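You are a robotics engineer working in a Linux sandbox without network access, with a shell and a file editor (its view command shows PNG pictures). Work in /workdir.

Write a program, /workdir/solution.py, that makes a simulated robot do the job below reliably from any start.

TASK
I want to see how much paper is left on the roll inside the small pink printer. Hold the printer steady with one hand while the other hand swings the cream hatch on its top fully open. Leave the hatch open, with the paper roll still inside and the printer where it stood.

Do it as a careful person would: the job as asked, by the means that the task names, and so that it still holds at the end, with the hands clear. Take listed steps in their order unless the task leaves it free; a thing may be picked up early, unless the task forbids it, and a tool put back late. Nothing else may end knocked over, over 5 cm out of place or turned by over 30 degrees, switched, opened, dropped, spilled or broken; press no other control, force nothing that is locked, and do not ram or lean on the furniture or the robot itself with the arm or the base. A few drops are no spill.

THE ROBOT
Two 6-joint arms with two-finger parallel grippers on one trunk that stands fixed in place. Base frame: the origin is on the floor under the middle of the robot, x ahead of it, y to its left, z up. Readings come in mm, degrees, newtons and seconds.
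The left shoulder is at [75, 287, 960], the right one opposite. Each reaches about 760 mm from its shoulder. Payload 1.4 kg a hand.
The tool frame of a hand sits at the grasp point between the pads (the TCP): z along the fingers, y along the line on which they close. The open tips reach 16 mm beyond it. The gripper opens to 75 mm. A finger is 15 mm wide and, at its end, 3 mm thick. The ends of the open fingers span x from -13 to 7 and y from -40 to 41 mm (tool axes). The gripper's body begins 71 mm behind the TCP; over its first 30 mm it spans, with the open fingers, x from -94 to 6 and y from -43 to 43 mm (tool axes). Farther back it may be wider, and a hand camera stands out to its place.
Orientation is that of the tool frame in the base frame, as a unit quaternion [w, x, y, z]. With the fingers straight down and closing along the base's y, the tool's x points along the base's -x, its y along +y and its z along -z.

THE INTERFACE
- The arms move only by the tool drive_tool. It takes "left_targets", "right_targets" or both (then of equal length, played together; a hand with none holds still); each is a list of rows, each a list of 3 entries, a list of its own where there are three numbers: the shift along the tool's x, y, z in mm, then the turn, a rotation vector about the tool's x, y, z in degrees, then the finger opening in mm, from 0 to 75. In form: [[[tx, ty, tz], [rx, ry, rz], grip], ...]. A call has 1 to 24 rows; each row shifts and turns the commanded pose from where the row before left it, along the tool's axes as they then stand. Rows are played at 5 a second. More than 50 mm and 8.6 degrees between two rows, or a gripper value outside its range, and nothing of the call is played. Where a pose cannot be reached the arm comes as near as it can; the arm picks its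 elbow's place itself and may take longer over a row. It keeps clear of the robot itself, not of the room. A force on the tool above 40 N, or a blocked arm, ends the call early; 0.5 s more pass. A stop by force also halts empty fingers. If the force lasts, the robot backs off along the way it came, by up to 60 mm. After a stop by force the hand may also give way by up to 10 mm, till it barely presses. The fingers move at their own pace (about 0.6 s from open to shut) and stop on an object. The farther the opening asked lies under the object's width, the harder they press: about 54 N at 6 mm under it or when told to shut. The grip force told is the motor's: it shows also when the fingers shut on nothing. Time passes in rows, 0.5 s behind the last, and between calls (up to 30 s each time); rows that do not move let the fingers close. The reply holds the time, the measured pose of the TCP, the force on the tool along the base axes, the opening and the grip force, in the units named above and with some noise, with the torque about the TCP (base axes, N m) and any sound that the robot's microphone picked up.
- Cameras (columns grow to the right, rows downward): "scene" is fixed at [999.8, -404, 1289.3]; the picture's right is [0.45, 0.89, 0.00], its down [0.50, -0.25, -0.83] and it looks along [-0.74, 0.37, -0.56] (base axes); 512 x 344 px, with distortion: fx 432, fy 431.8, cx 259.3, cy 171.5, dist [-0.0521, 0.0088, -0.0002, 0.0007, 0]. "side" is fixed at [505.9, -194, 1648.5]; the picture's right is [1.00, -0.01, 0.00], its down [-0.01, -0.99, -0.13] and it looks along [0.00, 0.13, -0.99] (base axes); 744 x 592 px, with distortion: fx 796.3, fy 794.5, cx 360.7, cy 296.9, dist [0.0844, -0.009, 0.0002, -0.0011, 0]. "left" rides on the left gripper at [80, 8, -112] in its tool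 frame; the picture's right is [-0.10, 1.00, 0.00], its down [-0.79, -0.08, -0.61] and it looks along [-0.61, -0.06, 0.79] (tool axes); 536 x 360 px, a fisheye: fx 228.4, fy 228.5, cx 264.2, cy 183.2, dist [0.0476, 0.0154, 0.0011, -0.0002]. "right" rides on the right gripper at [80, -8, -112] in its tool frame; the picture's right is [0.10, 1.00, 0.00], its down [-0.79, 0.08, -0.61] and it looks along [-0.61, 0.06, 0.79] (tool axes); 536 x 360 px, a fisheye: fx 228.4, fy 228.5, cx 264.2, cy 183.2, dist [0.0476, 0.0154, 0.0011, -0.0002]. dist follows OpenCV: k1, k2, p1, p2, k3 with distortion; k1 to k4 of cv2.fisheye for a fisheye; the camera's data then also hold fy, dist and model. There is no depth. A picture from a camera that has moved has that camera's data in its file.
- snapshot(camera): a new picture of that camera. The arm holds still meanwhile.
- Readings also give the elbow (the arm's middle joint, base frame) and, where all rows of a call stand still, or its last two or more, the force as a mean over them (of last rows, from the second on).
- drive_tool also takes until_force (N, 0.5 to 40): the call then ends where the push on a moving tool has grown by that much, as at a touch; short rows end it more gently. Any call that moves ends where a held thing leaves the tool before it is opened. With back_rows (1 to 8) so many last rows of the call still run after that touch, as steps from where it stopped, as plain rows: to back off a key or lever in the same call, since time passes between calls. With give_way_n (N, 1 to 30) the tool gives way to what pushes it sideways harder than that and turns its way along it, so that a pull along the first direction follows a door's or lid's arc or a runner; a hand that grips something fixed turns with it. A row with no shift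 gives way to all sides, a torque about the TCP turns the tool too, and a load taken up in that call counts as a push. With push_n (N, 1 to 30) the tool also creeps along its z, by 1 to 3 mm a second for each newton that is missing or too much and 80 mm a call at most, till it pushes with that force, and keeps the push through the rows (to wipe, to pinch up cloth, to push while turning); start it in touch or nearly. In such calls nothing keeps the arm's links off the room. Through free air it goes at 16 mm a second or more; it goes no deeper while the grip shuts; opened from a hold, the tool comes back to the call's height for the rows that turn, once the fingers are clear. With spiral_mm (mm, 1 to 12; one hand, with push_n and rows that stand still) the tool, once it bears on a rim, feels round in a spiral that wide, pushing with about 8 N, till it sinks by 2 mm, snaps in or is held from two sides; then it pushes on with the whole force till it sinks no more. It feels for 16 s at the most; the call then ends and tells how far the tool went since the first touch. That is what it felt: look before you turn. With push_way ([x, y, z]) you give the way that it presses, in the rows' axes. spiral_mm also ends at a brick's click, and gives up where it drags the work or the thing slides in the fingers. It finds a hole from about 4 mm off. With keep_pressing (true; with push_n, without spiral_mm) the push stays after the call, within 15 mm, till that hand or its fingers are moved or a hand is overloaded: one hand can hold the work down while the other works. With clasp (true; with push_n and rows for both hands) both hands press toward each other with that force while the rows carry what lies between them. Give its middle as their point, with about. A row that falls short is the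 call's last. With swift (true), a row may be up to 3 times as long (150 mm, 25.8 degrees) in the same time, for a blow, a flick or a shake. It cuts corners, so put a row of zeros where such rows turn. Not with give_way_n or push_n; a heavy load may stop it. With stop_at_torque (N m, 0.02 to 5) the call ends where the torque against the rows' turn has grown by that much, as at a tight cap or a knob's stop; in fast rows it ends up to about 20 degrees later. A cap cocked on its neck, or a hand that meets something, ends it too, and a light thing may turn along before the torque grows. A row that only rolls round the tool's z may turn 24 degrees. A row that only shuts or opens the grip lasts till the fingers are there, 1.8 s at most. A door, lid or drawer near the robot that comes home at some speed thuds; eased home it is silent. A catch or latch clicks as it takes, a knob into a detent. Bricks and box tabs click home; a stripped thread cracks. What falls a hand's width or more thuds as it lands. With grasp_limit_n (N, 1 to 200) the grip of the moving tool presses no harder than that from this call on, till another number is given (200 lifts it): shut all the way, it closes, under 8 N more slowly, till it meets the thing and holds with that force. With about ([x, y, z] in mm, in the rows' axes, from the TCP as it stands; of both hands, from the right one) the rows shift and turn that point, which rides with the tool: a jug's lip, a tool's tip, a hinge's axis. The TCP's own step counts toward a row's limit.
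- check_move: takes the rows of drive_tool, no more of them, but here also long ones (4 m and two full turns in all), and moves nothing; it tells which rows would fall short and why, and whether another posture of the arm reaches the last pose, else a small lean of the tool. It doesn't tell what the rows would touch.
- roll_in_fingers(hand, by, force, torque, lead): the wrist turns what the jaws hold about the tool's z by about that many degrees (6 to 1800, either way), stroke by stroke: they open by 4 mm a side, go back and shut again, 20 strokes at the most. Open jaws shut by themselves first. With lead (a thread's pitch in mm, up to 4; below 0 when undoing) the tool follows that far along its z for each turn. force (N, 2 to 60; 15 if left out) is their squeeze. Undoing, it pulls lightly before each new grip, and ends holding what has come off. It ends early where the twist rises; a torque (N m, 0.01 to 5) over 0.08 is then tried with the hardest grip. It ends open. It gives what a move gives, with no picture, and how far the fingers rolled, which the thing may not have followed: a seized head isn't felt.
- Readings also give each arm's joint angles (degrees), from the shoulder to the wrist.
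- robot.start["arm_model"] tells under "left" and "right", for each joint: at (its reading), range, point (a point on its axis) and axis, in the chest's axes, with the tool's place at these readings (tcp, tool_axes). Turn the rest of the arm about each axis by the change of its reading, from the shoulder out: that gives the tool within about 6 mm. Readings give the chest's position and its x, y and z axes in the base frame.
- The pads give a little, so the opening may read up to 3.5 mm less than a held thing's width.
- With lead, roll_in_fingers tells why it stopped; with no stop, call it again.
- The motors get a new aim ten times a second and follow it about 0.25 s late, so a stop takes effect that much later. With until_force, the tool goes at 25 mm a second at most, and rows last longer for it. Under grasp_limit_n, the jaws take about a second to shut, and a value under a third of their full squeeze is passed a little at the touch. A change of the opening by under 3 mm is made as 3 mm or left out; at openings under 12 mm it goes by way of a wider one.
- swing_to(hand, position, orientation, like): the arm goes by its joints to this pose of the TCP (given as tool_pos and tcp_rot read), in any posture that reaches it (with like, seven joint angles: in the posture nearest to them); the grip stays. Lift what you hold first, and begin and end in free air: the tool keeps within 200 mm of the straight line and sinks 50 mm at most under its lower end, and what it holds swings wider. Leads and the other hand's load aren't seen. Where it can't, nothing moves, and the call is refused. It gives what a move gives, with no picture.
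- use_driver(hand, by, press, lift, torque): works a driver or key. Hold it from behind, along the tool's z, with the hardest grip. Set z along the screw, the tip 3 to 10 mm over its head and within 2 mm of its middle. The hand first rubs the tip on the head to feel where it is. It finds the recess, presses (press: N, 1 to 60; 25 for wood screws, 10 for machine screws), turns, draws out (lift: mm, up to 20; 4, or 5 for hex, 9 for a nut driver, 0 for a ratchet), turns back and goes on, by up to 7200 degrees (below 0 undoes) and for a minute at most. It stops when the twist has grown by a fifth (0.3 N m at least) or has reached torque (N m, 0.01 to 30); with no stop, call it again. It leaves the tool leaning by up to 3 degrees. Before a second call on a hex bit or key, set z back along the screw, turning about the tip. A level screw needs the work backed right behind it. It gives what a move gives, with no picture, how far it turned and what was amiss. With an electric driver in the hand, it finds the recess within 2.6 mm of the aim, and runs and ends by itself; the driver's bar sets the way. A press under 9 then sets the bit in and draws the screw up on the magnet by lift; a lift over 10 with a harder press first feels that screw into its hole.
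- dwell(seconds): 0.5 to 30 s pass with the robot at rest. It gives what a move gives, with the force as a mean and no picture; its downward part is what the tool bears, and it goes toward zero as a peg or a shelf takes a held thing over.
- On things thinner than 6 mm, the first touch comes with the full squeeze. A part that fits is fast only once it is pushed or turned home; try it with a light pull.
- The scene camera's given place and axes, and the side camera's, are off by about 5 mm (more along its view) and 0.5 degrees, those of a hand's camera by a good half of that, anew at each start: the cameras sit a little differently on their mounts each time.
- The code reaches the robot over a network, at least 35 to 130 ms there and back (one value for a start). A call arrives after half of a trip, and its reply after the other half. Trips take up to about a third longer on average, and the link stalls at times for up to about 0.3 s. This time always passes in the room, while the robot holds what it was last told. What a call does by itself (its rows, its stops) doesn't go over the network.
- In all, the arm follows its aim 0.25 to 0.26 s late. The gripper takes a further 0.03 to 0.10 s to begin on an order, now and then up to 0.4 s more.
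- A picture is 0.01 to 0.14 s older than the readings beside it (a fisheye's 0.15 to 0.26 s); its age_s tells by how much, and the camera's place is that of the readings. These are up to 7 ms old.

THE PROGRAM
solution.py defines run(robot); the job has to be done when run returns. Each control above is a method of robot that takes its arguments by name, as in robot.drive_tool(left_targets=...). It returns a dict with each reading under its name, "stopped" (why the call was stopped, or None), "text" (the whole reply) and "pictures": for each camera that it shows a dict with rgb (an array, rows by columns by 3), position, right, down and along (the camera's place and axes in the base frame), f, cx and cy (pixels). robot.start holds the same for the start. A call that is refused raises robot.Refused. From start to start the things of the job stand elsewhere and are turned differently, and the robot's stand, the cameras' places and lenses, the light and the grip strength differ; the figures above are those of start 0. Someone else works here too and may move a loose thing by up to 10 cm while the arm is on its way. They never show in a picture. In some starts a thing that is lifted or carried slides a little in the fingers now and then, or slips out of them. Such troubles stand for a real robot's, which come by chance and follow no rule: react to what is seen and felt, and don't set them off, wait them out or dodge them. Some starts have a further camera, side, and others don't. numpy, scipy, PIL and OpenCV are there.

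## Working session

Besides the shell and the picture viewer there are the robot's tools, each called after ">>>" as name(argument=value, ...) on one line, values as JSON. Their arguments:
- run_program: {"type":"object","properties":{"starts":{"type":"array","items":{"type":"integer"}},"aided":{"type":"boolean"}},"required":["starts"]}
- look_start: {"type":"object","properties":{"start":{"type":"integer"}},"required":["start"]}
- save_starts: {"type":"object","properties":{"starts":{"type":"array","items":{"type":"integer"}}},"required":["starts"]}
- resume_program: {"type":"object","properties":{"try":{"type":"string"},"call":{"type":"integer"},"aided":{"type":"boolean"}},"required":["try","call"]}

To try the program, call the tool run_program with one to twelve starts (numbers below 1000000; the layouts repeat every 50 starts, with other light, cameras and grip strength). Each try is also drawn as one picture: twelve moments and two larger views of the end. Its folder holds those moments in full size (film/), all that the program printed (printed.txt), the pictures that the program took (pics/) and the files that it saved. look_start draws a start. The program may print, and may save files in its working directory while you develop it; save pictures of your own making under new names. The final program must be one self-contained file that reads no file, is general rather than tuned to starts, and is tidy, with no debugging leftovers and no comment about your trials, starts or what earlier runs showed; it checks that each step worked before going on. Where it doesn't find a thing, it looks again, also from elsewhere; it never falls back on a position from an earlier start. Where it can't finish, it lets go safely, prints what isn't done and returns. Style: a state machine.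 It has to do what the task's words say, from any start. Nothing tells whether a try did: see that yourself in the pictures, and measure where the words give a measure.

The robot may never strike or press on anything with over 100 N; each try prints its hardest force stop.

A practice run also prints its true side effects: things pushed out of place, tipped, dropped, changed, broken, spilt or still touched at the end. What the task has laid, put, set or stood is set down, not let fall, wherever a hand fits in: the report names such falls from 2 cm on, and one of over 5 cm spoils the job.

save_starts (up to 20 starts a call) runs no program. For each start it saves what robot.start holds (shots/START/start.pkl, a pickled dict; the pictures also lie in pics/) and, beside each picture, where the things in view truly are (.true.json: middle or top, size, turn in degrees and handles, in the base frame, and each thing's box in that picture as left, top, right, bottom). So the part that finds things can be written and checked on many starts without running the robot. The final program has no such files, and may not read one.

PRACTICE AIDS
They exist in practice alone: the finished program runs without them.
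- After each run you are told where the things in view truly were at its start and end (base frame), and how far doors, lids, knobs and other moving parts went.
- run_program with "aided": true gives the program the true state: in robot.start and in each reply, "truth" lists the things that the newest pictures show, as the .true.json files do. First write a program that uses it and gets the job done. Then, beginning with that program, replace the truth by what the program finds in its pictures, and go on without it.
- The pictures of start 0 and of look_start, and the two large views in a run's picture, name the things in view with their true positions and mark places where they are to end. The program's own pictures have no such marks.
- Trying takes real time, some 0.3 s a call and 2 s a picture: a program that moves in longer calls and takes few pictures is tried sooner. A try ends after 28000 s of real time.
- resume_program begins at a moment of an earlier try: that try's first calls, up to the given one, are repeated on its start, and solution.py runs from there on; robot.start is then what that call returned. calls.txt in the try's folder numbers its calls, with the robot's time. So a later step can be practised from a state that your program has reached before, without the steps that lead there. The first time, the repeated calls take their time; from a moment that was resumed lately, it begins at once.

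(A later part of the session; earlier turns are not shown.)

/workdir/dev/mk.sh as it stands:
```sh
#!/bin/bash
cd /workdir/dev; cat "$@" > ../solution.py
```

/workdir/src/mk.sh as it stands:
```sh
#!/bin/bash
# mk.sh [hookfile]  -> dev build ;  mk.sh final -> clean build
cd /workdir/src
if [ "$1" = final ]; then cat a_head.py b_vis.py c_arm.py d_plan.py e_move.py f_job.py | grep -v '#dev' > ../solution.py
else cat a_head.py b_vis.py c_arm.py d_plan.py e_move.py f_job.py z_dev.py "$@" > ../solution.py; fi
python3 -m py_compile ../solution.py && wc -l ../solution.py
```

View /workdir/dev/t.png

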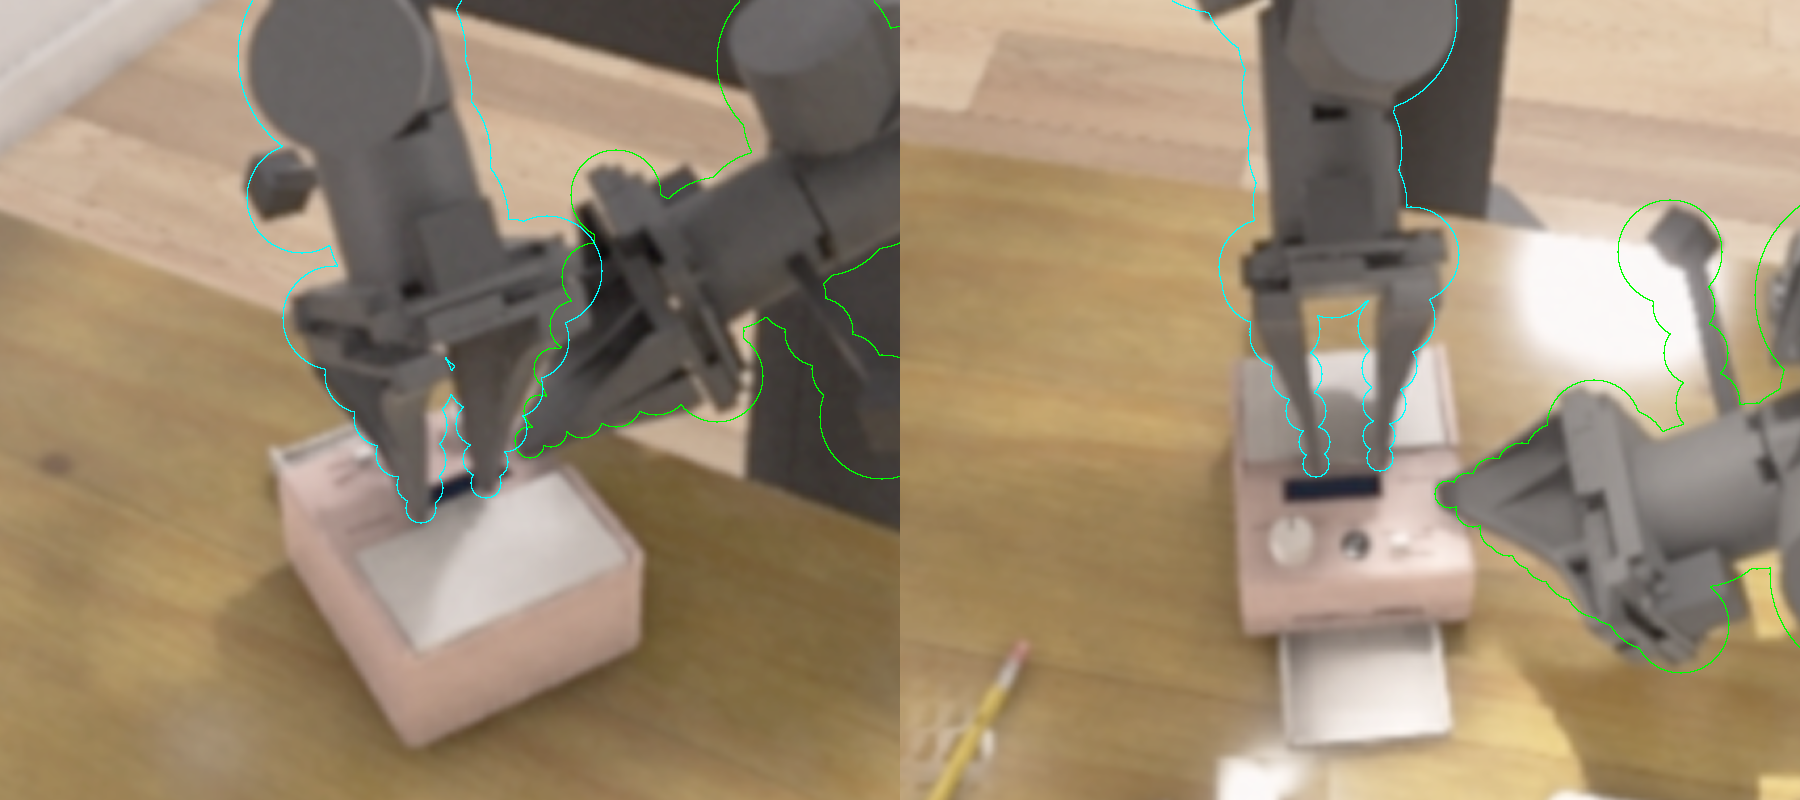

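```bash
cd /workdir; ls; ls src dev runs; cat mk.sh; cat src/a_head.py src/b_vis.py
```

```text
__pycache__
dev
pics
runs
shots
solution.py
src
start0
dev:
avg.png
avg.py
base.py
common.py
e1.py
e2.py
e3.py
e4.py
e5.py
ed.py
fcal.py
fcal2.py
feas.py
fing.py
fit0.pkl
fit0.py
fit1.py
kin2.py
lg.sh
lib.py
lib2.py
lib3.py
m_scene.png
m_side.png
mk.sh
mont.py
quiet.py
stiff.py
stiff2.py
summ.py
t.png
t.py
tile.py
tplan.py
tvis.py
vis0.py
z_scene.png
z_side.png
zoom.py

runs:
003_start0
004_start24
004_start8
005_start24
006_start24
007_start24
008_start11
008_start3
009_start11
009_start3
010_start11
010_start3

src:
a_head.py
b_vis.py
c_arm.py
d_plan.py
e_move.py
f_job.py
mk.sh
x1.py
x2.py
z_dev.py
"""Open the hatch of the small pink printer.

One hand pins the printer to the table with its shut fingertips. The other pinches the hatch's
tab, pulls the catch open and carries the hatch round to its stop. Units: mm, degrees, newtons.

Printer frame: origin on the table under the printer, y from the paper tray to the hinge, z up.
Hand frame: the tool's axes, with the origin at the very end of the fingers.
"""
from collections import namedtuple
from itertools import product

import cv2
import numpy as np
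from scipy.spatial.distance import cdist
from scipy.spatial.transform import Rotation

X, Y, Z = np.eye(3)
TABLE_Z = 750.0

# The printer.
DECK_Z = 52.0
TOP_MIDDLE = np.array([0.0, 27.0, DECK_Z])
HINGE = np.array([0.0, 86.0, 53.0])
TAB = np.array([0.0, 26.5, 56.0])
TAB_WIDTH = 28.0
HATCH_STOP = 105.0

# The hands and arms.
TIP = np.array([0.0, 0.0, 17.5])                # the fingers' end, from the TCP
TOE = np.array([6.7, 0.0, 0.0])                 # that end's corner on the camera's side
LENS = np.array([80.0, 0.0, -129.5])
STIFFNESS = np.array([80.0, 80.0, 80.0, 10.0, 10.0, 10.0])      # N m per radian
PINCH_OPENING = 40.0
HARDEST_PULL = 30.0
HARDEST_HOLD = 20.0

GOOD_FIT = 0.5                                  # share of the printer's edges that a picture must show


# ---------------------------------------------------------------------------- geometry

def unit(v):
    return v / np.maximum(np.linalg.norm(v, axis=-1, keepdims=True), 1e-9)


def dot(a, b):
    return (a * b).sum(-1)


def turn(axis, degrees=1.0):
    """Rotation matrices about an axis; a rotation vector in degrees needs no second argument."""
    return Rotation.from_rotvec(np.multiply.outer(np.radians(degrees), axis)).as_matrix()


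def rotvec(R):
    return np.degrees(Rotation.from_matrix(R).as_rotvec())


def aim(heading, tilt, roll=0.0):
    """Hand axes, tilted from straight down toward a heading. At roll 0 the camera is below."""
    return turn(Z, heading) @ turn(Y, 180.0 - tilt) @ turn(Z, roll)


class Frame:
    """A pose, or a stack of poses: axes R and origin p."""

    def __init__(self, R, p):
        self.R, self.p = np.asarray(R, float), np.asarray(p, float)

    @classmethod
    def placing(cls, R, own, at):
        """The pose with axes R whose own point lies at the given place."""
        return cls(R, at - dot(R, np.asarray(own)[..., None, :]))

    def __matmul__(self, other):
        return Frame(self.R @ other.R, self.p + dot(self.R, other.p[..., None, :]))

    def __getitem__(self, index):
        return Frame(self.R[index], self.p[index])

    def inverse(self):
        return Frame(self.R.T, -self.p @ self.R)

    def shifted(self, by):
        return Frame(self.R, self.p + by)

    def out(self, points):
        """Own points in the outer frame."""
        origin = self.p[..., None, :] if np.ndim(points) > 1 else self.p
        return points @ np.swapaxes(self.R, -1, -2) + origin

    def into(self, points):
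        return (points - self.p) @ self.R


def hatch_at(angle):
    """Carries points of the shut hatch to where they are at this opening angle."""
    return Frame.placing(turn(-X, angle), HINGE, HINGE)


def hinge_angle(points):
    """How far round the hinge points of the printer frame lie."""
    return np.degrees(np.arctan2(points[..., 2] - HINGE[2], HINGE[1] - points[..., 1]))


# ---------------------------------------------------------------------------- the printer's looks

PINK, CREAM, BLACK, WOOD = range(4)
COLOURS = np.array([[220, 175, 165], [225, 218, 210], [15, 15, 20], [140, 108, 50]], np.float32)


class Block:
    """A convex prism with edges rounded by a radius."""

    def __init__(self, outline, bottom, top, colour, radius=0.0, place=Frame(np.eye(3), np.zeros(3))):
        count = len(outline)
        index = np.arange(count)
        after = np.roll(index, -1)
        low, high = (place.out(np.c_[outline, np.full(count, z)]) for z in (bottom, top))
        up = place.R[:, 2]
        self.colour, self.radius, self.centre = colour, radius, (low + high).mean(0) / 2
        self.normals = np.vstack([unit(np.cross(low[after] - low, up)), up, -up])
        self.levels = dot(self.normals, np.vstack([low, high[0], low[0]])) + radius
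        self.starts = np.vstack([high, low, low[after]])
        self.ends = np.vstack([high[after], low[after], high[after]])
        self.faces = np.c_[np.tile(index, 3), np.r_[[count] * count, [count + 1] * count, after]]

    def hit(self, eye, rays):
        """Where along each ray it enters the block; infinite where it misses."""
        slope = rays @ self.normals.T
        t = (self.levels - self.normals @ eye) / np.where(abs(slope) < 1e-9, 1e-9, slope)
        enter, leave = np.where(slope < 0, t, -np.inf).max(1), np.where(slope >= 0, t, np.inf).min(1)
        return np.where((enter < leave) & (enter > 0), enter, np.inf)

    def silhouette(self, eye):
        """Points on the block's outline as seen from the eye, and the outward direction at each."""
        facing = (self.normals @ eye > self.levels)[self.faces]
        edges = self.ends - self.starts
        counts = np.round(np.linalg.norm(edges, axis=1) / 3).astype(int) * (facing[:, 0] != facing[:, 1])
        edge = np.repeat(np.arange(len(edges)), counts)
        along = np.concatenate([(np.arange(n) + 0.5) / max(n, 1) for n in counts])
        points = self.starts[edge] + along[:, None] * edges[edge]
        outward = unit(np.cross(edges[edge], points - eye))
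        outward *= np.sign(dot(points - self.centre, outward))[:, None]
        return points + self.radius * outward, outward


def box(x0, x1, y0, y1, z0, z1, colour, r=0.0, *place):
    corners = [[x0 + r, y0 + r], [x1 - r, y0 + r], [x1 - r, y1 - r], [x0 + r, y1 - r]]
    return Block(corners, z0 + r, z1 - r, colour, r, *place)


def knob(x, y, radius, z0, z1, colour):
    a = np.arange(16) * np.pi / 8
    return Block([x, y] + 1.02 * radius * np.c_[np.cos(a), np.sin(a)], z0, z1, colour)


CASE = [box(-52, 52, -32, 86.2, 1.6, 52.2, PINK, 3.1),          # body
        box(47, 52, 29.5, 86.2, 40, 57.2, PINK, 1),             # rails beside the hatch
        box(-52, -47, 29.5, 86.2, 40, 57.2, PINK, 1),
        box(-36.4, 36.4, -85.8, -29, 2, 11.7, CREAM, 0.5),      # tray
        box(-30.8, 14.8, 7.9, 20.4, 52.6, 52.7, BLACK),         # display
        knob(0, -15, 6.7, 52.2, 54.1, BLACK),                   # key
        knob(-28, -13, 9.3, 53.2, 62.9, CREAM),                 # dial
        box(15, 23, -20.5, -13.5, 52.2, 58, CREAM, 0.5)]        # switch


def hatch_blocks(angle):
    return [box(-45.5, 45.5, 30.4, 85.1, 53.7, 57, CREAM, 0.8, hatch_at(angle)),
            box(-14.1, 14.1, 24.2, 32.4, 55.6, 57, CREAM, 0.4, hatch_at(angle))]


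def cast(blocks, eye, rays):
    """The colour that each ray meets first, and where along the ray."""
    t = np.array([block.hit(eye, rays) for block in blocks])
    colours = np.array([block.colour for block in blocks])
    return np.where(np.isfinite(t.min(0)), colours[t.argmin(0)], WOOD), t.min(0)


def unhidden(points, eye, balls):
    """Which points the eye sees past the balls that stand for the hands."""
    centres, rays = balls[:, :3] - eye, points - eye
    along = unit(rays) @ centres.T
    between = (along > balls[:, 3] + 25) & (along < np.linalg.norm(rays, axis=1)[:, None] + 5)
    return ~(between & (dot(centres, centres) - along ** 2 < balls[:, 3] ** 2)).any(1)


def colour_edges(blocks, eye):
    """Visible points where two colours meet: point, outward direction, inner and outer colour."""
    found = []
    for block in blocks:
        points, outward = block.silhouette(eye)
        rays, others = points - eye, [b for b in blocks if b is not block]
        millimetre = 1 / np.linalg.norm(rays, axis=1)
        inner, t = cast(others, eye, rays - 0.8 * outward)
        own = block.hit(eye, rays - 0.8 * outward)
        keep = (t > 1 - 3 * millimetre) & ((t > own - 0.3 * millimetre) | (inner == block.colour))
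        outer, t = cast(others, eye, rays + 0.6 * outward)
        keep &= (t > 1 - 3 * millimetre) & (outer != block.colour)
        keep &= outer == cast(others, eye, rays + 2.5 * outward)[0]
        keep &= (outer != WOOD) | (points[:, 2] + 350 * unit(rays)[:, 2] < 0)
        found.append((points[keep], outward[keep], np.full(keep.sum(), block.colour), outer[keep]))
    return [np.concatenate(column) for column in zip(*found)]


# ---------------------------------------------------------------------------- seeing

class View:
    """A picture with its lens and the camera's pose."""

    def __init__(self, picture):
        axes = np.column_stack([picture["right"], picture["down"], picture["along"]])
        self.pose = Frame(Rotation.from_matrix(axes).as_matrix(), picture["position"])
        self.image = cv2.GaussianBlur(np.asarray(picture["rgb"], np.float32), (0, 0), 0.7)
        self.size = np.array(self.image.shape[1::-1])
        self.focal = np.array([picture["f"], picture.get("fy", picture["f"])])
        self.centre = np.array([picture["cx"], picture["cy"]])
        self.fisheye = picture.get("model") == "fisheye"
        self.dist = np.zeros(5) if picture.get("dist") is None else np.array(picture["dist"], float)

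    def pixels(self, points):
        """Pixels of points in the camera's frame."""
        (x, y, z), d = np.moveaxis(points, -1, 0), self.dist
        if self.fisheye:
            r = np.maximum(np.hypot(x, y), 1e-9)
            angle = np.arctan2(r, z)
            k = angle * np.polyval([*d[3::-1], 1], angle ** 2) / r
            u, v = k * x, k * y
        else:
            x, y = (np.clip(c / np.maximum(z, 1e-3), -2, 2) for c in (x, y))
            rr = x * x + y * y
            k = np.polyval([d[4], d[1], d[0], 1], rr)
            u = k * x + 2 * d[2] * x * y + d[3] * (rr + 2 * x * x)
            v = k * y + 2 * d[3] * x * y + d[2] * (rr + 2 * y * y)
        return np.stack([u, v], -1) * self.focal + self.centre

    def shows(self, pixels):
        inside = ((pixels > 3) & (pixels < self.size - 4)).all(-1)
        if self.fisheye:
            inside &= np.linalg.norm(pixels - self.centre, axis=-1) < 0.48 * self.size[0]
        return inside

    def sample(self, pixels):
        return cv2.remap(self.image, pixels.astype(np.float32), None, cv2.INTER_LINEAR,
                         borderMode=cv2.BORDER_REPLICATE)

    def across(self, points, outward, steps):
        """For outline points in the camera's frame: pixels, outward normals, colours along those."""
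        pixels = self.pixels(points)
        along = unit(self.pixels(points + 0.1 * unit(np.cross(outward, points))) - pixels)
        normals = along[:, ::-1] * [-1, 1]
        line = pixels[:, None] + steps[:, None] * normals[:, None]
        return pixels, normals, sum(self.sample(line + k * along[:, None]) for k in (-1, 0, 1)) / 3


def search_steps(reach):
    return np.arange(-reach - 2, reach + 2.1, 0.5)


def steepest_rise(profiles, reach):
    """Where each profile rises most: offset in pixels, size of the rise, index of its foot."""
    rise, offsets = profiles[:, 4:] - profiles[:, :-4], search_steps(reach)[2:-2]
    best = (rise * (1 - 0.3 * (offsets / (reach + 1)) ** 2))[:, 1:-1].argmax(1) + 1
    a, b, c = (rise[np.arange(len(best)), best + k] for k in (-1, 0, 1))
    return offsets[best] + 0.5 * np.clip(0.5 * (a - c) / np.minimum(a - 2 * b + c, -1e-6), -1, 1), b, best


def adjust(view, pose, guess, pivot, doubt, points, targets, normals, weights, reach):
    """Moves a thing's pose in the camera's frame so that its outline points fall on the edges found.

    doubt: by how many degrees and millimetres about the pivot the guess may be off.
    """
    prior = np.diag(np.repeat(doubt, 3) ** -2.0)
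    for i in range(6):
        seen, middle = pose.out(points), pose.out(pivot)
        pixels = view.pixels(seen)
        miss = dot(targets - pixels, normals)
        slope = np.stack([dot(view.pixels(seen + 0.05 * e) - pixels, normals) / 0.05 for e in (X, Y, Z)], 1)
        J = np.c_[np.radians(np.cross(seen - middle, slope)), slope]
        scale = max(0.5, 0.4 * reach * 0.75 ** i)
        w = weights / (scale + miss ** 2 / scale) ** 2
        back = np.r_[rotvec(guess.R @ pose.R.T), guess.out(pivot) - middle]
        step = np.linalg.solve(J.T @ (J * w[:, None]) + prior, J.T @ (w * miss) + prior @ back)
        pose = Frame.placing(turn(step[:3]) @ pose.R, pivot, middle + step[3:])
    return pose, dot(targets - view.pixels(pose.out(points)), normals)


def fit_printer(view, printer, blocks, balls, reaches=(8, 6, 4, 3, 2)):
    """Refines the printer's pose on its colour edges. Also gives the share of edges that match."""
    pose = guess = view.pose.inverse() @ printer
    for reach in reaches:
        eye = pose.inverse().p
        edges = colour_edges(blocks, eye)
        seen = unhidden(edges[0], eye, balls) & view.shows(view.pixels(pose.out(edges[0])))
        if seen.sum() < 40:
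            return printer, 0.0
        points, outward, inner, outer = (column[seen] for column in edges)
        pixels, normals, colour = view.across(pose.out(points), outward @ pose.R.T, search_steps(reach))
        red, green, blue = np.moveaxis(colour, -1, 0) / (np.percentile(colour.mean(2), 80, axis=1)[:, None] + 10)
        light, dark = (red + green + blue) / 3, (inner == BLACK) | (outer == BLACK)
        profiles = np.select([c[:, None] for c in (inner == BLACK, outer == BLACK, outer == WOOD, inner == CREAM)],
                             [light / 2, -light / 2, 0.55 * green - blue, red - 1.3 * green], 1.3 * green - red)
        offset, rise, foot = steepest_rise(profiles, reach)
        each = np.arange(len(foot))
        usable = dark | (np.minimum(light[each, foot], light[each, foot + 4]) > 0.3)
        found = usable & (rise > 0.05)
        pose, miss = adjust(view, pose, guess, TOP_MIDDLE, (1.9, 10.0) if view.fisheye else (1.0, 5.0), points,
                            pixels + offset[:, None] * normals, normals,
                            found * np.where(inner == BLACK, 1.0, 0.5), reach)
    return view.pose @ pose, (found & (abs(miss) < 1)).sum() / max(usable.sum(), 70)


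def tints(colours):
    """Brightness, blueness and redness, in a form that light and colour cast merely shift."""
    red, green, blue = np.moveaxis(np.log(colours + 12), -1, 0)
    return np.stack([0.12 * (red + green + blue), blue - green, 1.5 * (red - green)], -1).astype(np.float32)


def match(image, pattern, mask):
    """The best normalised correlation of a masked pattern with an image of tints, and its place."""
    mask = mask.astype(np.float32)
    pattern = tints(cv2.GaussianBlur(pattern, (0, 0), 0.6))
    pattern = (pattern - pattern[mask > 0].mean(0)) * mask[..., None]
    sums = [cv2.matchTemplate(plane, mask, cv2.TM_CCORR) for plane in (dot(image, image), *cv2.split(image))]
    spread = np.maximum(sums[0] - sum(s * s for s in sums[1:]) / mask.sum(), 0) + 0.003 * mask.sum()
    scores = cv2.matchTemplate(image, pattern / (np.linalg.norm(pattern) + 1e-6), cv2.TM_CCORR) / np.sqrt(spread)
    _, score, _, place = cv2.minMaxLoc(scores)
    return score, np.array(place)


def search_table(view, blocks, balls):
    """Looks for the printer's top all over the table. Gives its pose and how well it matches."""
    cell, corner = 2.5, np.array([250.0, -500.0])
    x, y = np.meshgrid(np.arange(0, 640, cell), np.arange(0, 1000, cell))
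    pixels = view.pixels(view.pose.into(np.dstack([x, y, 0 * x]) + [*corner, TABLE_Z + DECK_Z]))
    plan_view = tints(np.where(view.shows(pixels)[..., None], view.sample(pixels), COLOURS[WOOD]))
    x, y = np.meshgrid(*[np.arange(-30, 31) * cell] * 2)
    candidates = []
    for yaw in range(0, 360, 6):
        top = np.dstack([x, y, 0 * x]) @ turn(Z, yaw)
        colours = cast(blocks, TOP_MIDDLE + 1e5 * Z, top.reshape(-1, 3) - 1e5 * Z)[0].reshape(x.shape)
        score, place = match(plan_view, COLOURS[colours], (abs(top[..., :2]) < [51, 58]).all(-1))
        middle = np.append(corner + (place + 30) * cell, TABLE_Z + DECK_Z)
        candidates.append((score, Frame.placing(turn(Z, yaw), TOP_MIDDLE, middle)))
    candidates.sort(key=lambda c: -c[0])
    return max((fit_printer(view, guess, blocks, balls, (5, 4, 3, 2)) for _, guess in candidates[:3]),
               key=lambda fit: fit[1])


def search_nearby(view, printer, blocks, balls):
    """Finds the printer in a hand's picture, given that the hand may point some degrees off."""
    eye = printer.into(view.pose.p)
    ahead = unit(TOP_MIDDLE - 10 * Z - eye)
    right = unit(np.cross(ahead, printer.R.T @ view.pose.R[:, 1]))
    sight = np.column_stack([right, np.cross(ahead, right), ahead])
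    cell, half, spare = 0.012, 55, 20
    x, y = np.meshgrid(*[np.arange(-half - spare, half + spare + 1) * cell] * 2)
    inner, candidates = (slice(spare, -spare),) * 2, []
    rays = np.dstack([x, y, 1 + 0 * x])
    model_rays = (rays[inner] @ sight.T).reshape(-1, 3)
    colours, depth = cast(blocks, eye, model_rays)
    mask = (colours != WOOD) & unhidden(eye + model_rays * np.minimum(depth, 1e3)[:, None], eye, balls)
    shape = x[inner].shape
    for roll in (-5, 0, 5):
        axes = printer.R @ sight @ turn(Z, roll)
        pixels = view.pixels(rays @ axes.T @ view.pose.R)
        shown = mask.reshape(shape) & view.shows(pixels)[inner]
        if shown.sum() < 200:
            return printer, 0.0
        score, place = match(tints(view.sample(pixels)), COLOURS[colours.reshape(shape)], shown)
        shift = np.degrees((place - spare) * cell)
        R = axes @ turn(np.array([-shift[1], shift[0], 0])) @ sight.T
        candidates.append((score, Frame.placing(R, eye, view.pose.p)))
    return fit_printer(view, max(candidates, key=lambda c: c[0])[1], blocks, balls, (12, 10, 8, 6, 4, 3, 2))


def camera_mount(view, hand, opening):
    """The camera's true pose in the hand frame, from the outline of the open fingers."""
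    backs = [(6, 3.4, -3), (6, 4.2, -7.5), (6, 5.9, -17.5), (6, 7.7, -27.5), (6, 10.1, -33.5),
             (6, 16.0, -47.5), (6, 21.8, -61.5)]
    faces = [(4, 0.2, -1.5), (0, 0.1, -1.5), (-5, 0.2, -1.8), (-10, 0.5, -5.5), (-20, 0.8, -15.5),
             (-35, 2.1, -30.5), (-50, 3.4, -45.5)]
    ends = [(6, 1.2, -0.8), (6, 1.6, -0.8)]
    outline = [np.array([a + u * (b - a) + opening / 2 * Y, b - a, out]) * [1, side, 1]
               for side in (-1, 1) for line, out in ((backs, Y), (faces, -Y), (ends, Z))
               for a, b in zip(np.array(line), np.array(line[1:])) for u in (1 / 6, 1 / 2, 5 / 6)]
    points, along, away = np.moveaxis(outline, 1, 0)
    pose = guess = view.pose.inverse() @ hand
    eye = pose.inverse().p
    outward = unit(np.cross(along, points - eye))
    outward *= np.sign(dot(outward, away))[:, None]
    for reach in (12, 8, 5, 3, 2, 2):
        pixels, normals, colour = view.across(pose.out(points), outward @ pose.R.T, search_steps(reach))
        light = np.sqrt(colour[..., :2].mean(2))
        offset, rise, _ = steepest_rise(6 * np.log(light + 1) if reach > 3 else light, reach)
        pose, miss = adjust(view, pose, guess, eye, (0.3, 2.5), points, pixels + offset[:, None] * normals,
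                            normals, rise > 0.5, reach)
    return (pose if np.mean((rise > 0.5) & (abs(miss) < 1)) > 0.4 else guess).inverse()

cat: mk.sh: No such file or directory
```

```bash
cd /workdir; cat src/c_arm.py src/d_plan.py
```

```text
# ---------------------------------------------------------------------------- arms

def finger_points(opening):
    """Points on the skin of both fingers, in the hand frame."""
    return np.array([[x, side * (opening / 2 + 2.6 + 0.3 * max(0, back - 3)), -back]
                     for back in (0, 5, 11, 18, 26, 36, 48, 62)
                     for x in np.linspace(TOE[0], -6 - back, 3 + back // 8)
                     for side in (-1, 1)])


def hand_balls(opening):
    """Balls (x, y, z, radius) that cover a hand and its camera, in the hand frame."""
    finger = [(0, 6, 6), (-1, 16, 7), (-12, 16, 7), (-2, 30, 9), (-15, 30, 9), (-27, 30, 9),
              (-4, 46, 11), (-22, 46, 11), (-41, 46, 11), (-7, 65, 15), (-32, 65, 15), (-58, 65, 15)]
    balls = [[x, side * (opening / 2 + max(1, 0.2 * back - 2)), -back, radius]
             for x, back, radius in finger for side in (-1, 1)]
    balls += [[x, y, -90, 20] for x in (-10, -44, -78) for y in (-30, 0, 30)]
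    balls += [[-44, 0, z, 34] for z in (-118, -143, -168, -193)]
    balls += [[x, 0, -132, radius] for x, radius in ((0, 14), (25, 14), (50, 14), (80, 24))]
    return np.array(balls, float)


def gap(balls, others):
    """The least distance between a set of balls (or each of a stack of sets) and other balls."""
    flat, others = balls.reshape(-1, 4), others.reshape(-1, 4)
    nearest = np.concatenate([(cdist(part[:, :3], others[:, :3]) - others[:, 3]).min(1)
                              for part in np.array_split(flat, len(flat) // 4000 + 1)])
    return (nearest - flat[:, 3]).reshape(balls.shape[:-1]).min(-1)


class Arm:
    """Closed-form kinematics. Joints q: base, shoulder, elbow, wrist pitch, wrist yaw, roll."""

    def __init__(self, start, side):
        model, moving = start["arm_model"][side], [0, 1, 3, 4, 5, 6]
        chest = Frame(np.transpose(start["chest axes"]), start["chest position"])
        points = chest.out(np.array(model["point"])[moving])
        axes = np.array(model["axis"])[moving] @ chest.R.T
        hand = chest @ Frame(np.transpose(model["tool_axes"]), model["tcp"]) @ Frame(np.eye(3), TIP)
        wrist = points[5] + axes[5] * dot(points[4] - points[5], axes[5])
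        self.base = np.append(points[0, :2], points[1, 2])
        self.wrist = hand.into(wrist)
        self.links = np.linalg.norm(np.diff([self.base, *points[1:4], wrist], axis=0), axis=1)
        self.middle = np.zeros(6)
        q = self.joints(hand)
        sense = np.sign(dot(self.skeleton(q)[2], axes))
        ranges = np.array(model["range"])[moving]
        self.middle = q + sense * (ranges.mean(1) - np.array(model["at"])[moving])
        self.travel = np.ptp(ranges, axis=1) / 2

    def joints(self, hand):
        """Joint angles for hand poses; the elbow comes out straight where they are too far."""
        offset, upper, lower, last = self.links
        wrist, fingers = hand.out(self.wrist), hand.R[..., 2]
        ahead = unit((wrist - self.base) * [1, 1, 0])
        across = np.cross(Z, ahead)
        link = unit(fingers - across * dot(fingers, across)[..., None])
        pivot = np.cross(link, across)
        span = wrist - last * link - self.base - offset * ahead
        length = np.clip(np.linalg.norm(span, axis=-1), 30, upper + lower - 1e-6)
        shoulder = np.arctan2(dot(span, ahead), span[..., 2]) - np.arccos(
            (upper ** 2 + length ** 2 - lower ** 2) / (2 * upper * length))
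        elbow = np.arccos((length ** 2 - upper ** 2 - lower ** 2) / (2 * upper * lower))
        q = np.stack([np.arctan2(ahead[..., 1], ahead[..., 0]), shoulder, elbow,
                      np.arctan2(dot(link, ahead), link[..., 2]) - shoulder - elbow,
                      np.arctan2(dot(fingers, across), dot(fingers, link)),
                      np.arctan2(-dot(pivot, hand.R[..., 1]), dot(pivot, hand.R[..., 0]))], -1)
        return self.middle + (np.degrees(q) - self.middle + 180) % 360 - 180

    def skeleton(self, q):
        """The hand's pose, and a point on each joint's axis, and those axes."""
        a = np.radians(np.moveaxis(q, -1, 0))[..., None]
        ahead = np.cos(a[0]) * X + np.sin(a[0]) * Y
        across = np.cross(Z, ahead)
        points = [self.base + 0 * ahead, self.base + self.links[0] * ahead]
        for length, pitch in zip(self.links[1:], np.cumsum(a[1:4], axis=0)):
            link = np.sin(pitch) * ahead + np.cos(pitch) * Z
            points.append(points[-1] + length * link)
        pivot = np.cross(link, across)
        z = np.cos(a[4]) * link + np.sin(a[4]) * across
        x = np.cos(a[5]) * pivot + np.sin(a[5]) * np.cross(z, pivot)
        hand = Frame.placing(np.stack([x, np.cross(z, x), z], -1), self.wrist, points[-1])
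        return (hand, np.stack(points + points[-1:], -2),
                np.stack([Z + 0 * ahead, across, across, across, pivot, z], -2))

    def hand(self, q):
        return self.skeleton(q)[0]

    def levers(self, q):
        """Joint torques (N m) per newton at the fingertips, for each base axis."""
        hand, points, axes = self.skeleton(q)
        return np.cross(axes, hand.p[..., None, :] - points) / 1000

    def give(self, q, force, torque=np.zeros(3)):
        """How far beyond q the soft joints must be told to go to exert a force and a torque (N m)."""
        return np.degrees((self.levers(q) @ force + self.skeleton(q)[2] @ torque) / STIFFNESS)

    def margin(self, q):
        """Degrees left to the nearest joint limit, or to a straight elbow."""
        return np.minimum((self.travel - abs(q - self.middle)).min(-1), q[..., 2] - 6)

    def slack(self, q):
        """How many millimetres farther the arm could stretch."""
        return self.links[1:3].sum() * (1 - np.cos(np.radians(q[..., 2]) / 2))

    def balls(self, q, opening):
        """Balls that cover the hand and the forearm, in the base frame."""
        hand, points, axes = self.skeleton(q)
        elbow, bend, wrist = (points[..., i, :] for i in (2, 3, 4))
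        across, pivot = axes[..., 1, :], axes[..., 4, :]
        arm = [wrist + 40 * pivot, wrist + 70 * pivot, (wrist + bend) / 2 + 15 * pivot,
               bend + 15 * across, bend - 15 * across, *np.linspace(bend, elbow, 6)[1:]]
        own = hand_balls(opening)
        centres = np.concatenate([hand.out(own[:, :3]), np.stack(arm, -2)], -2)
        radii = np.r_[own[:, 3], 36, 38, 40, [42] * 7]
        return np.concatenate([centres, radii[:, None] + 0 * centres[..., :1]], -1)


# ---------------------------------------------------------------------------- planning

Swing = namedtuple("Swing", "heading tilts end score swept")
Plan = namedtuple("Plan", "opener holder swing hold score info")

BODY = [(-52, 52, -32, 86, 0, 52), (-52, 52, 29, 86, 0, 57), (-36, 36, -86, -32, 0, 12)]
CONTROLS = [(-37, -19, -22, -4, 52, 63), (-7, 7, -22, -8, 52, 55), (14, 34, -21, -12, 52, 58)]
HOLD_SPOTS = [(36, 2), (36, 12), (42, 8), (-34, 5), (-40, 11)]
ARC = np.linspace(0, HATCH_STOP, 8)


def distance_to(boxes, points):
    boxes = np.reshape(boxes, (-1, 3, 2))
    beyond = abs(points[..., None, :] - boxes.mean(2)) - np.ptp(boxes, axis=2) / 2
    return np.linalg.norm(np.maximum(beyond, 0), axis=-1).min(-1)


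def distance_to_sweep(points):
    """Distance of points from the room that the hatch and its tab swing through."""
    local = points - HINGE
    radius, aside = np.hypot(local[..., 1], local[..., 2]), abs(local[..., 0])
    return np.minimum(*(np.hypot(np.maximum(radius - r, 0), np.maximum(aside - half, 0))
                        for r, half in ((56, 46), (62, 14))))


def room_around(printer, balls):
    """Clearance of everything behind the fingers from the printer and from things on the table."""
    bulky = balls[..., balls.reshape(-1, *balls.shape[-2:])[0, :, 3] > 12, :]
    centres = printer.into(bulky[..., :3])
    return (np.minimum(distance_to(BODY + CONTROLS, centres), centres[..., 2] - 15) - bulky[..., 3]).min(-1)


def hover(hand):
    """The pose from which a hand looks at its goal and comes down on it."""
    return hand.shifted(55 * Z - 25 * hand.R[..., 2])


def pinch_pose(heading, tilts, angle):
    """The opening hand with the tab between its toes, in the printer frame, at a hatch angle."""
    ramp = tilts[0] if heading > 0 else 90 - tilts[0]
    toe = [0, 27.9 - 2.85 / np.tan(np.radians(ramp)), DECK_Z]
    shut = Frame.placing(aim(heading, tilts[0]), TOE, toe)
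    R = aim(heading, np.interp(angle, [0, HATCH_STOP], tilts))
    return Frame.placing(R, shut.into(TAB), hatch_at(angle).out(TAB))


def pry_pose(heading, tilt, side):
    """The wide-open hand with one toe beside the tab and the other down beside the far flank."""
    R = turn(Y, -4.0 * side) @ aim(heading, tilt)
    near_toe = TOE + 37.5 * side * np.sign(R[0, 1]) * Y
    return Frame.placing(R, near_toe, pinch_pose(heading, (tilt, tilt), 0.0).out(TOE) + 18.5 * side * X)


def swings(arm, printer):
    """The ways in which an arm can take the tab and carry it round, the best for each tilt."""
    best = {}
    for heading, tilt, more in product((90, -90), (15, 22, 29, 36, 43, 50, 56, 62), (-15, 0, 8, 16, 26)):
        if heading > 0 and tilt < 25:
            continue
        tilts = (tilt, tilt + more)
        poses = printer @ pinch_pose(heading, tilts, ARC)
        q, above = arm.joints(poses), arm.joints(hover(poses))
        balls = arm.balls(q, PINCH_OPENING)
        margins = np.minimum(arm.margin(q), arm.margin(above))
        count = np.cumprod((margins > 3) & (room_around(printer, balls) > 4)).sum()
        pulling = q[0] + np.outer([0.5, 1], arm.give(q[0], HARDEST_PULL * Z))
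        if count < 5 or arm.margin(pulling[1]) < 1:
            continue
        score = (0.4 * min(arm.slack(q[0]), 28) + 0.2 * min(arm.slack(q[:count]).min(), 22)
                 + 0.6 * min(margins[:count].min(), 12) - 0.2 * (HATCH_STOP - ARC[count - 1])
                 - 4 * (count < len(ARC)) - 0.008 * (tilt - 38) ** 2 - 0.04 * abs(more))
        swept = np.concatenate([balls[0:count:2], balls[count - 1:count],
                                arm.balls(np.vstack([above[[0, count - 1]], pulling]), PINCH_OPENING)])
        if (heading, tilt) not in best or score > best[heading, tilt].score:
            best[heading, tilt] = Swing(heading, tilts, ARC[count - 1], score, swept)
    return list(best.values())


def holds(arm, printer):
    """Poses in which an arm's shut fingers can press on the bare deck, with their scores."""
    grid = np.array(list(product(range(0, 360, 12), range(18, 71, 10), range(-120, 121, 30))), float)
    R, skin = aim(*grid.T), finger_points(0)
    heights = R[:, 2] @ skin[:6].T
    touching = heights < heights.min(1, keepdims=True) + 0.5
    contact = touching @ skin[:6] / touching.sum(1, keepdims=True)
    spots = np.repeat([(x, y, DECK_Z) for x, y in HOLD_SPOTS], len(R), axis=0)
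    each = np.tile(np.arange(len(R)), len(HOLD_SPOTS))
    poses = Frame.placing(R[each], contact[each], spots)
    q = arm.joints(printer @ poses)
    margin = np.min([arm.margin(j) for j in (q, q + arm.give(q, -HARDEST_HOLD * Z),
                                             arm.joints(printer @ hover(poses)))], axis=0)
    ok = (margin > 4) & (arm.slack(q) > 6)
    poses, spots, q, margin = poses[ok], spots[ok], q[ok], margin[ok]
    if not ok.any():
        return poses, np.zeros(0)
    points = poses.out(skin)
    clear = np.minimum(distance_to(CONTROLS + BODY[1:], points), distance_to_sweep(points)).min(1)
    room = room_around(printer, arm.balls(q, 0))
    score = (-0.3 * np.maximum(abs(spots[:, 0]), 10) + 1.5 * np.minimum(clear, 8)
             + 0.2 * np.minimum(room, 25) + 0.4 * np.minimum(arm.slack(q), 35)
             + 0.6 * np.minimum(margin, 14) + 0.08 * np.minimum(poses.out(LENS)[:, 2], 115))
    ok = (clear > 3.5) & (room > 5)
    return poses[ok], score[ok]


def make_plan(arms, printers):
    """Shares out the two roles so that both arms reach and keep clear of each other."""
    best = None
    for opener, holder in (("left", "right"), ("right", "left")):
        options = sorted(swings(arms[opener], printers[opener]), key=lambda s: -s.score)
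        if not options:
            continue
        arm = arms[holder]
        poses, scores = holds(arm, printers[holder])
        if not len(scores):
            continue
        balls = arm.balls(arm.joints(printers[holder] @ poses), 0)
        for swing in options:
            left = np.flatnonzero(scores + swing.score > (best.score if best else -np.inf))
            apart = np.full(len(left), 30.0)
            for other in swing.swept:
                if len(left):
                    apart = np.minimum(apart, gap(balls[left], other))
                    left, apart = left[apart > 5], apart[apart > 5]
            if len(left):
                total = scores[left] + swing.score - 0.03 * (30 - apart) ** 2
                i = total.argmax()
                if best is None or total[i] > best.score:
                    best = Plan(opener, holder, swing, poses[left[i]], total[i], apart[i])
    return best
```

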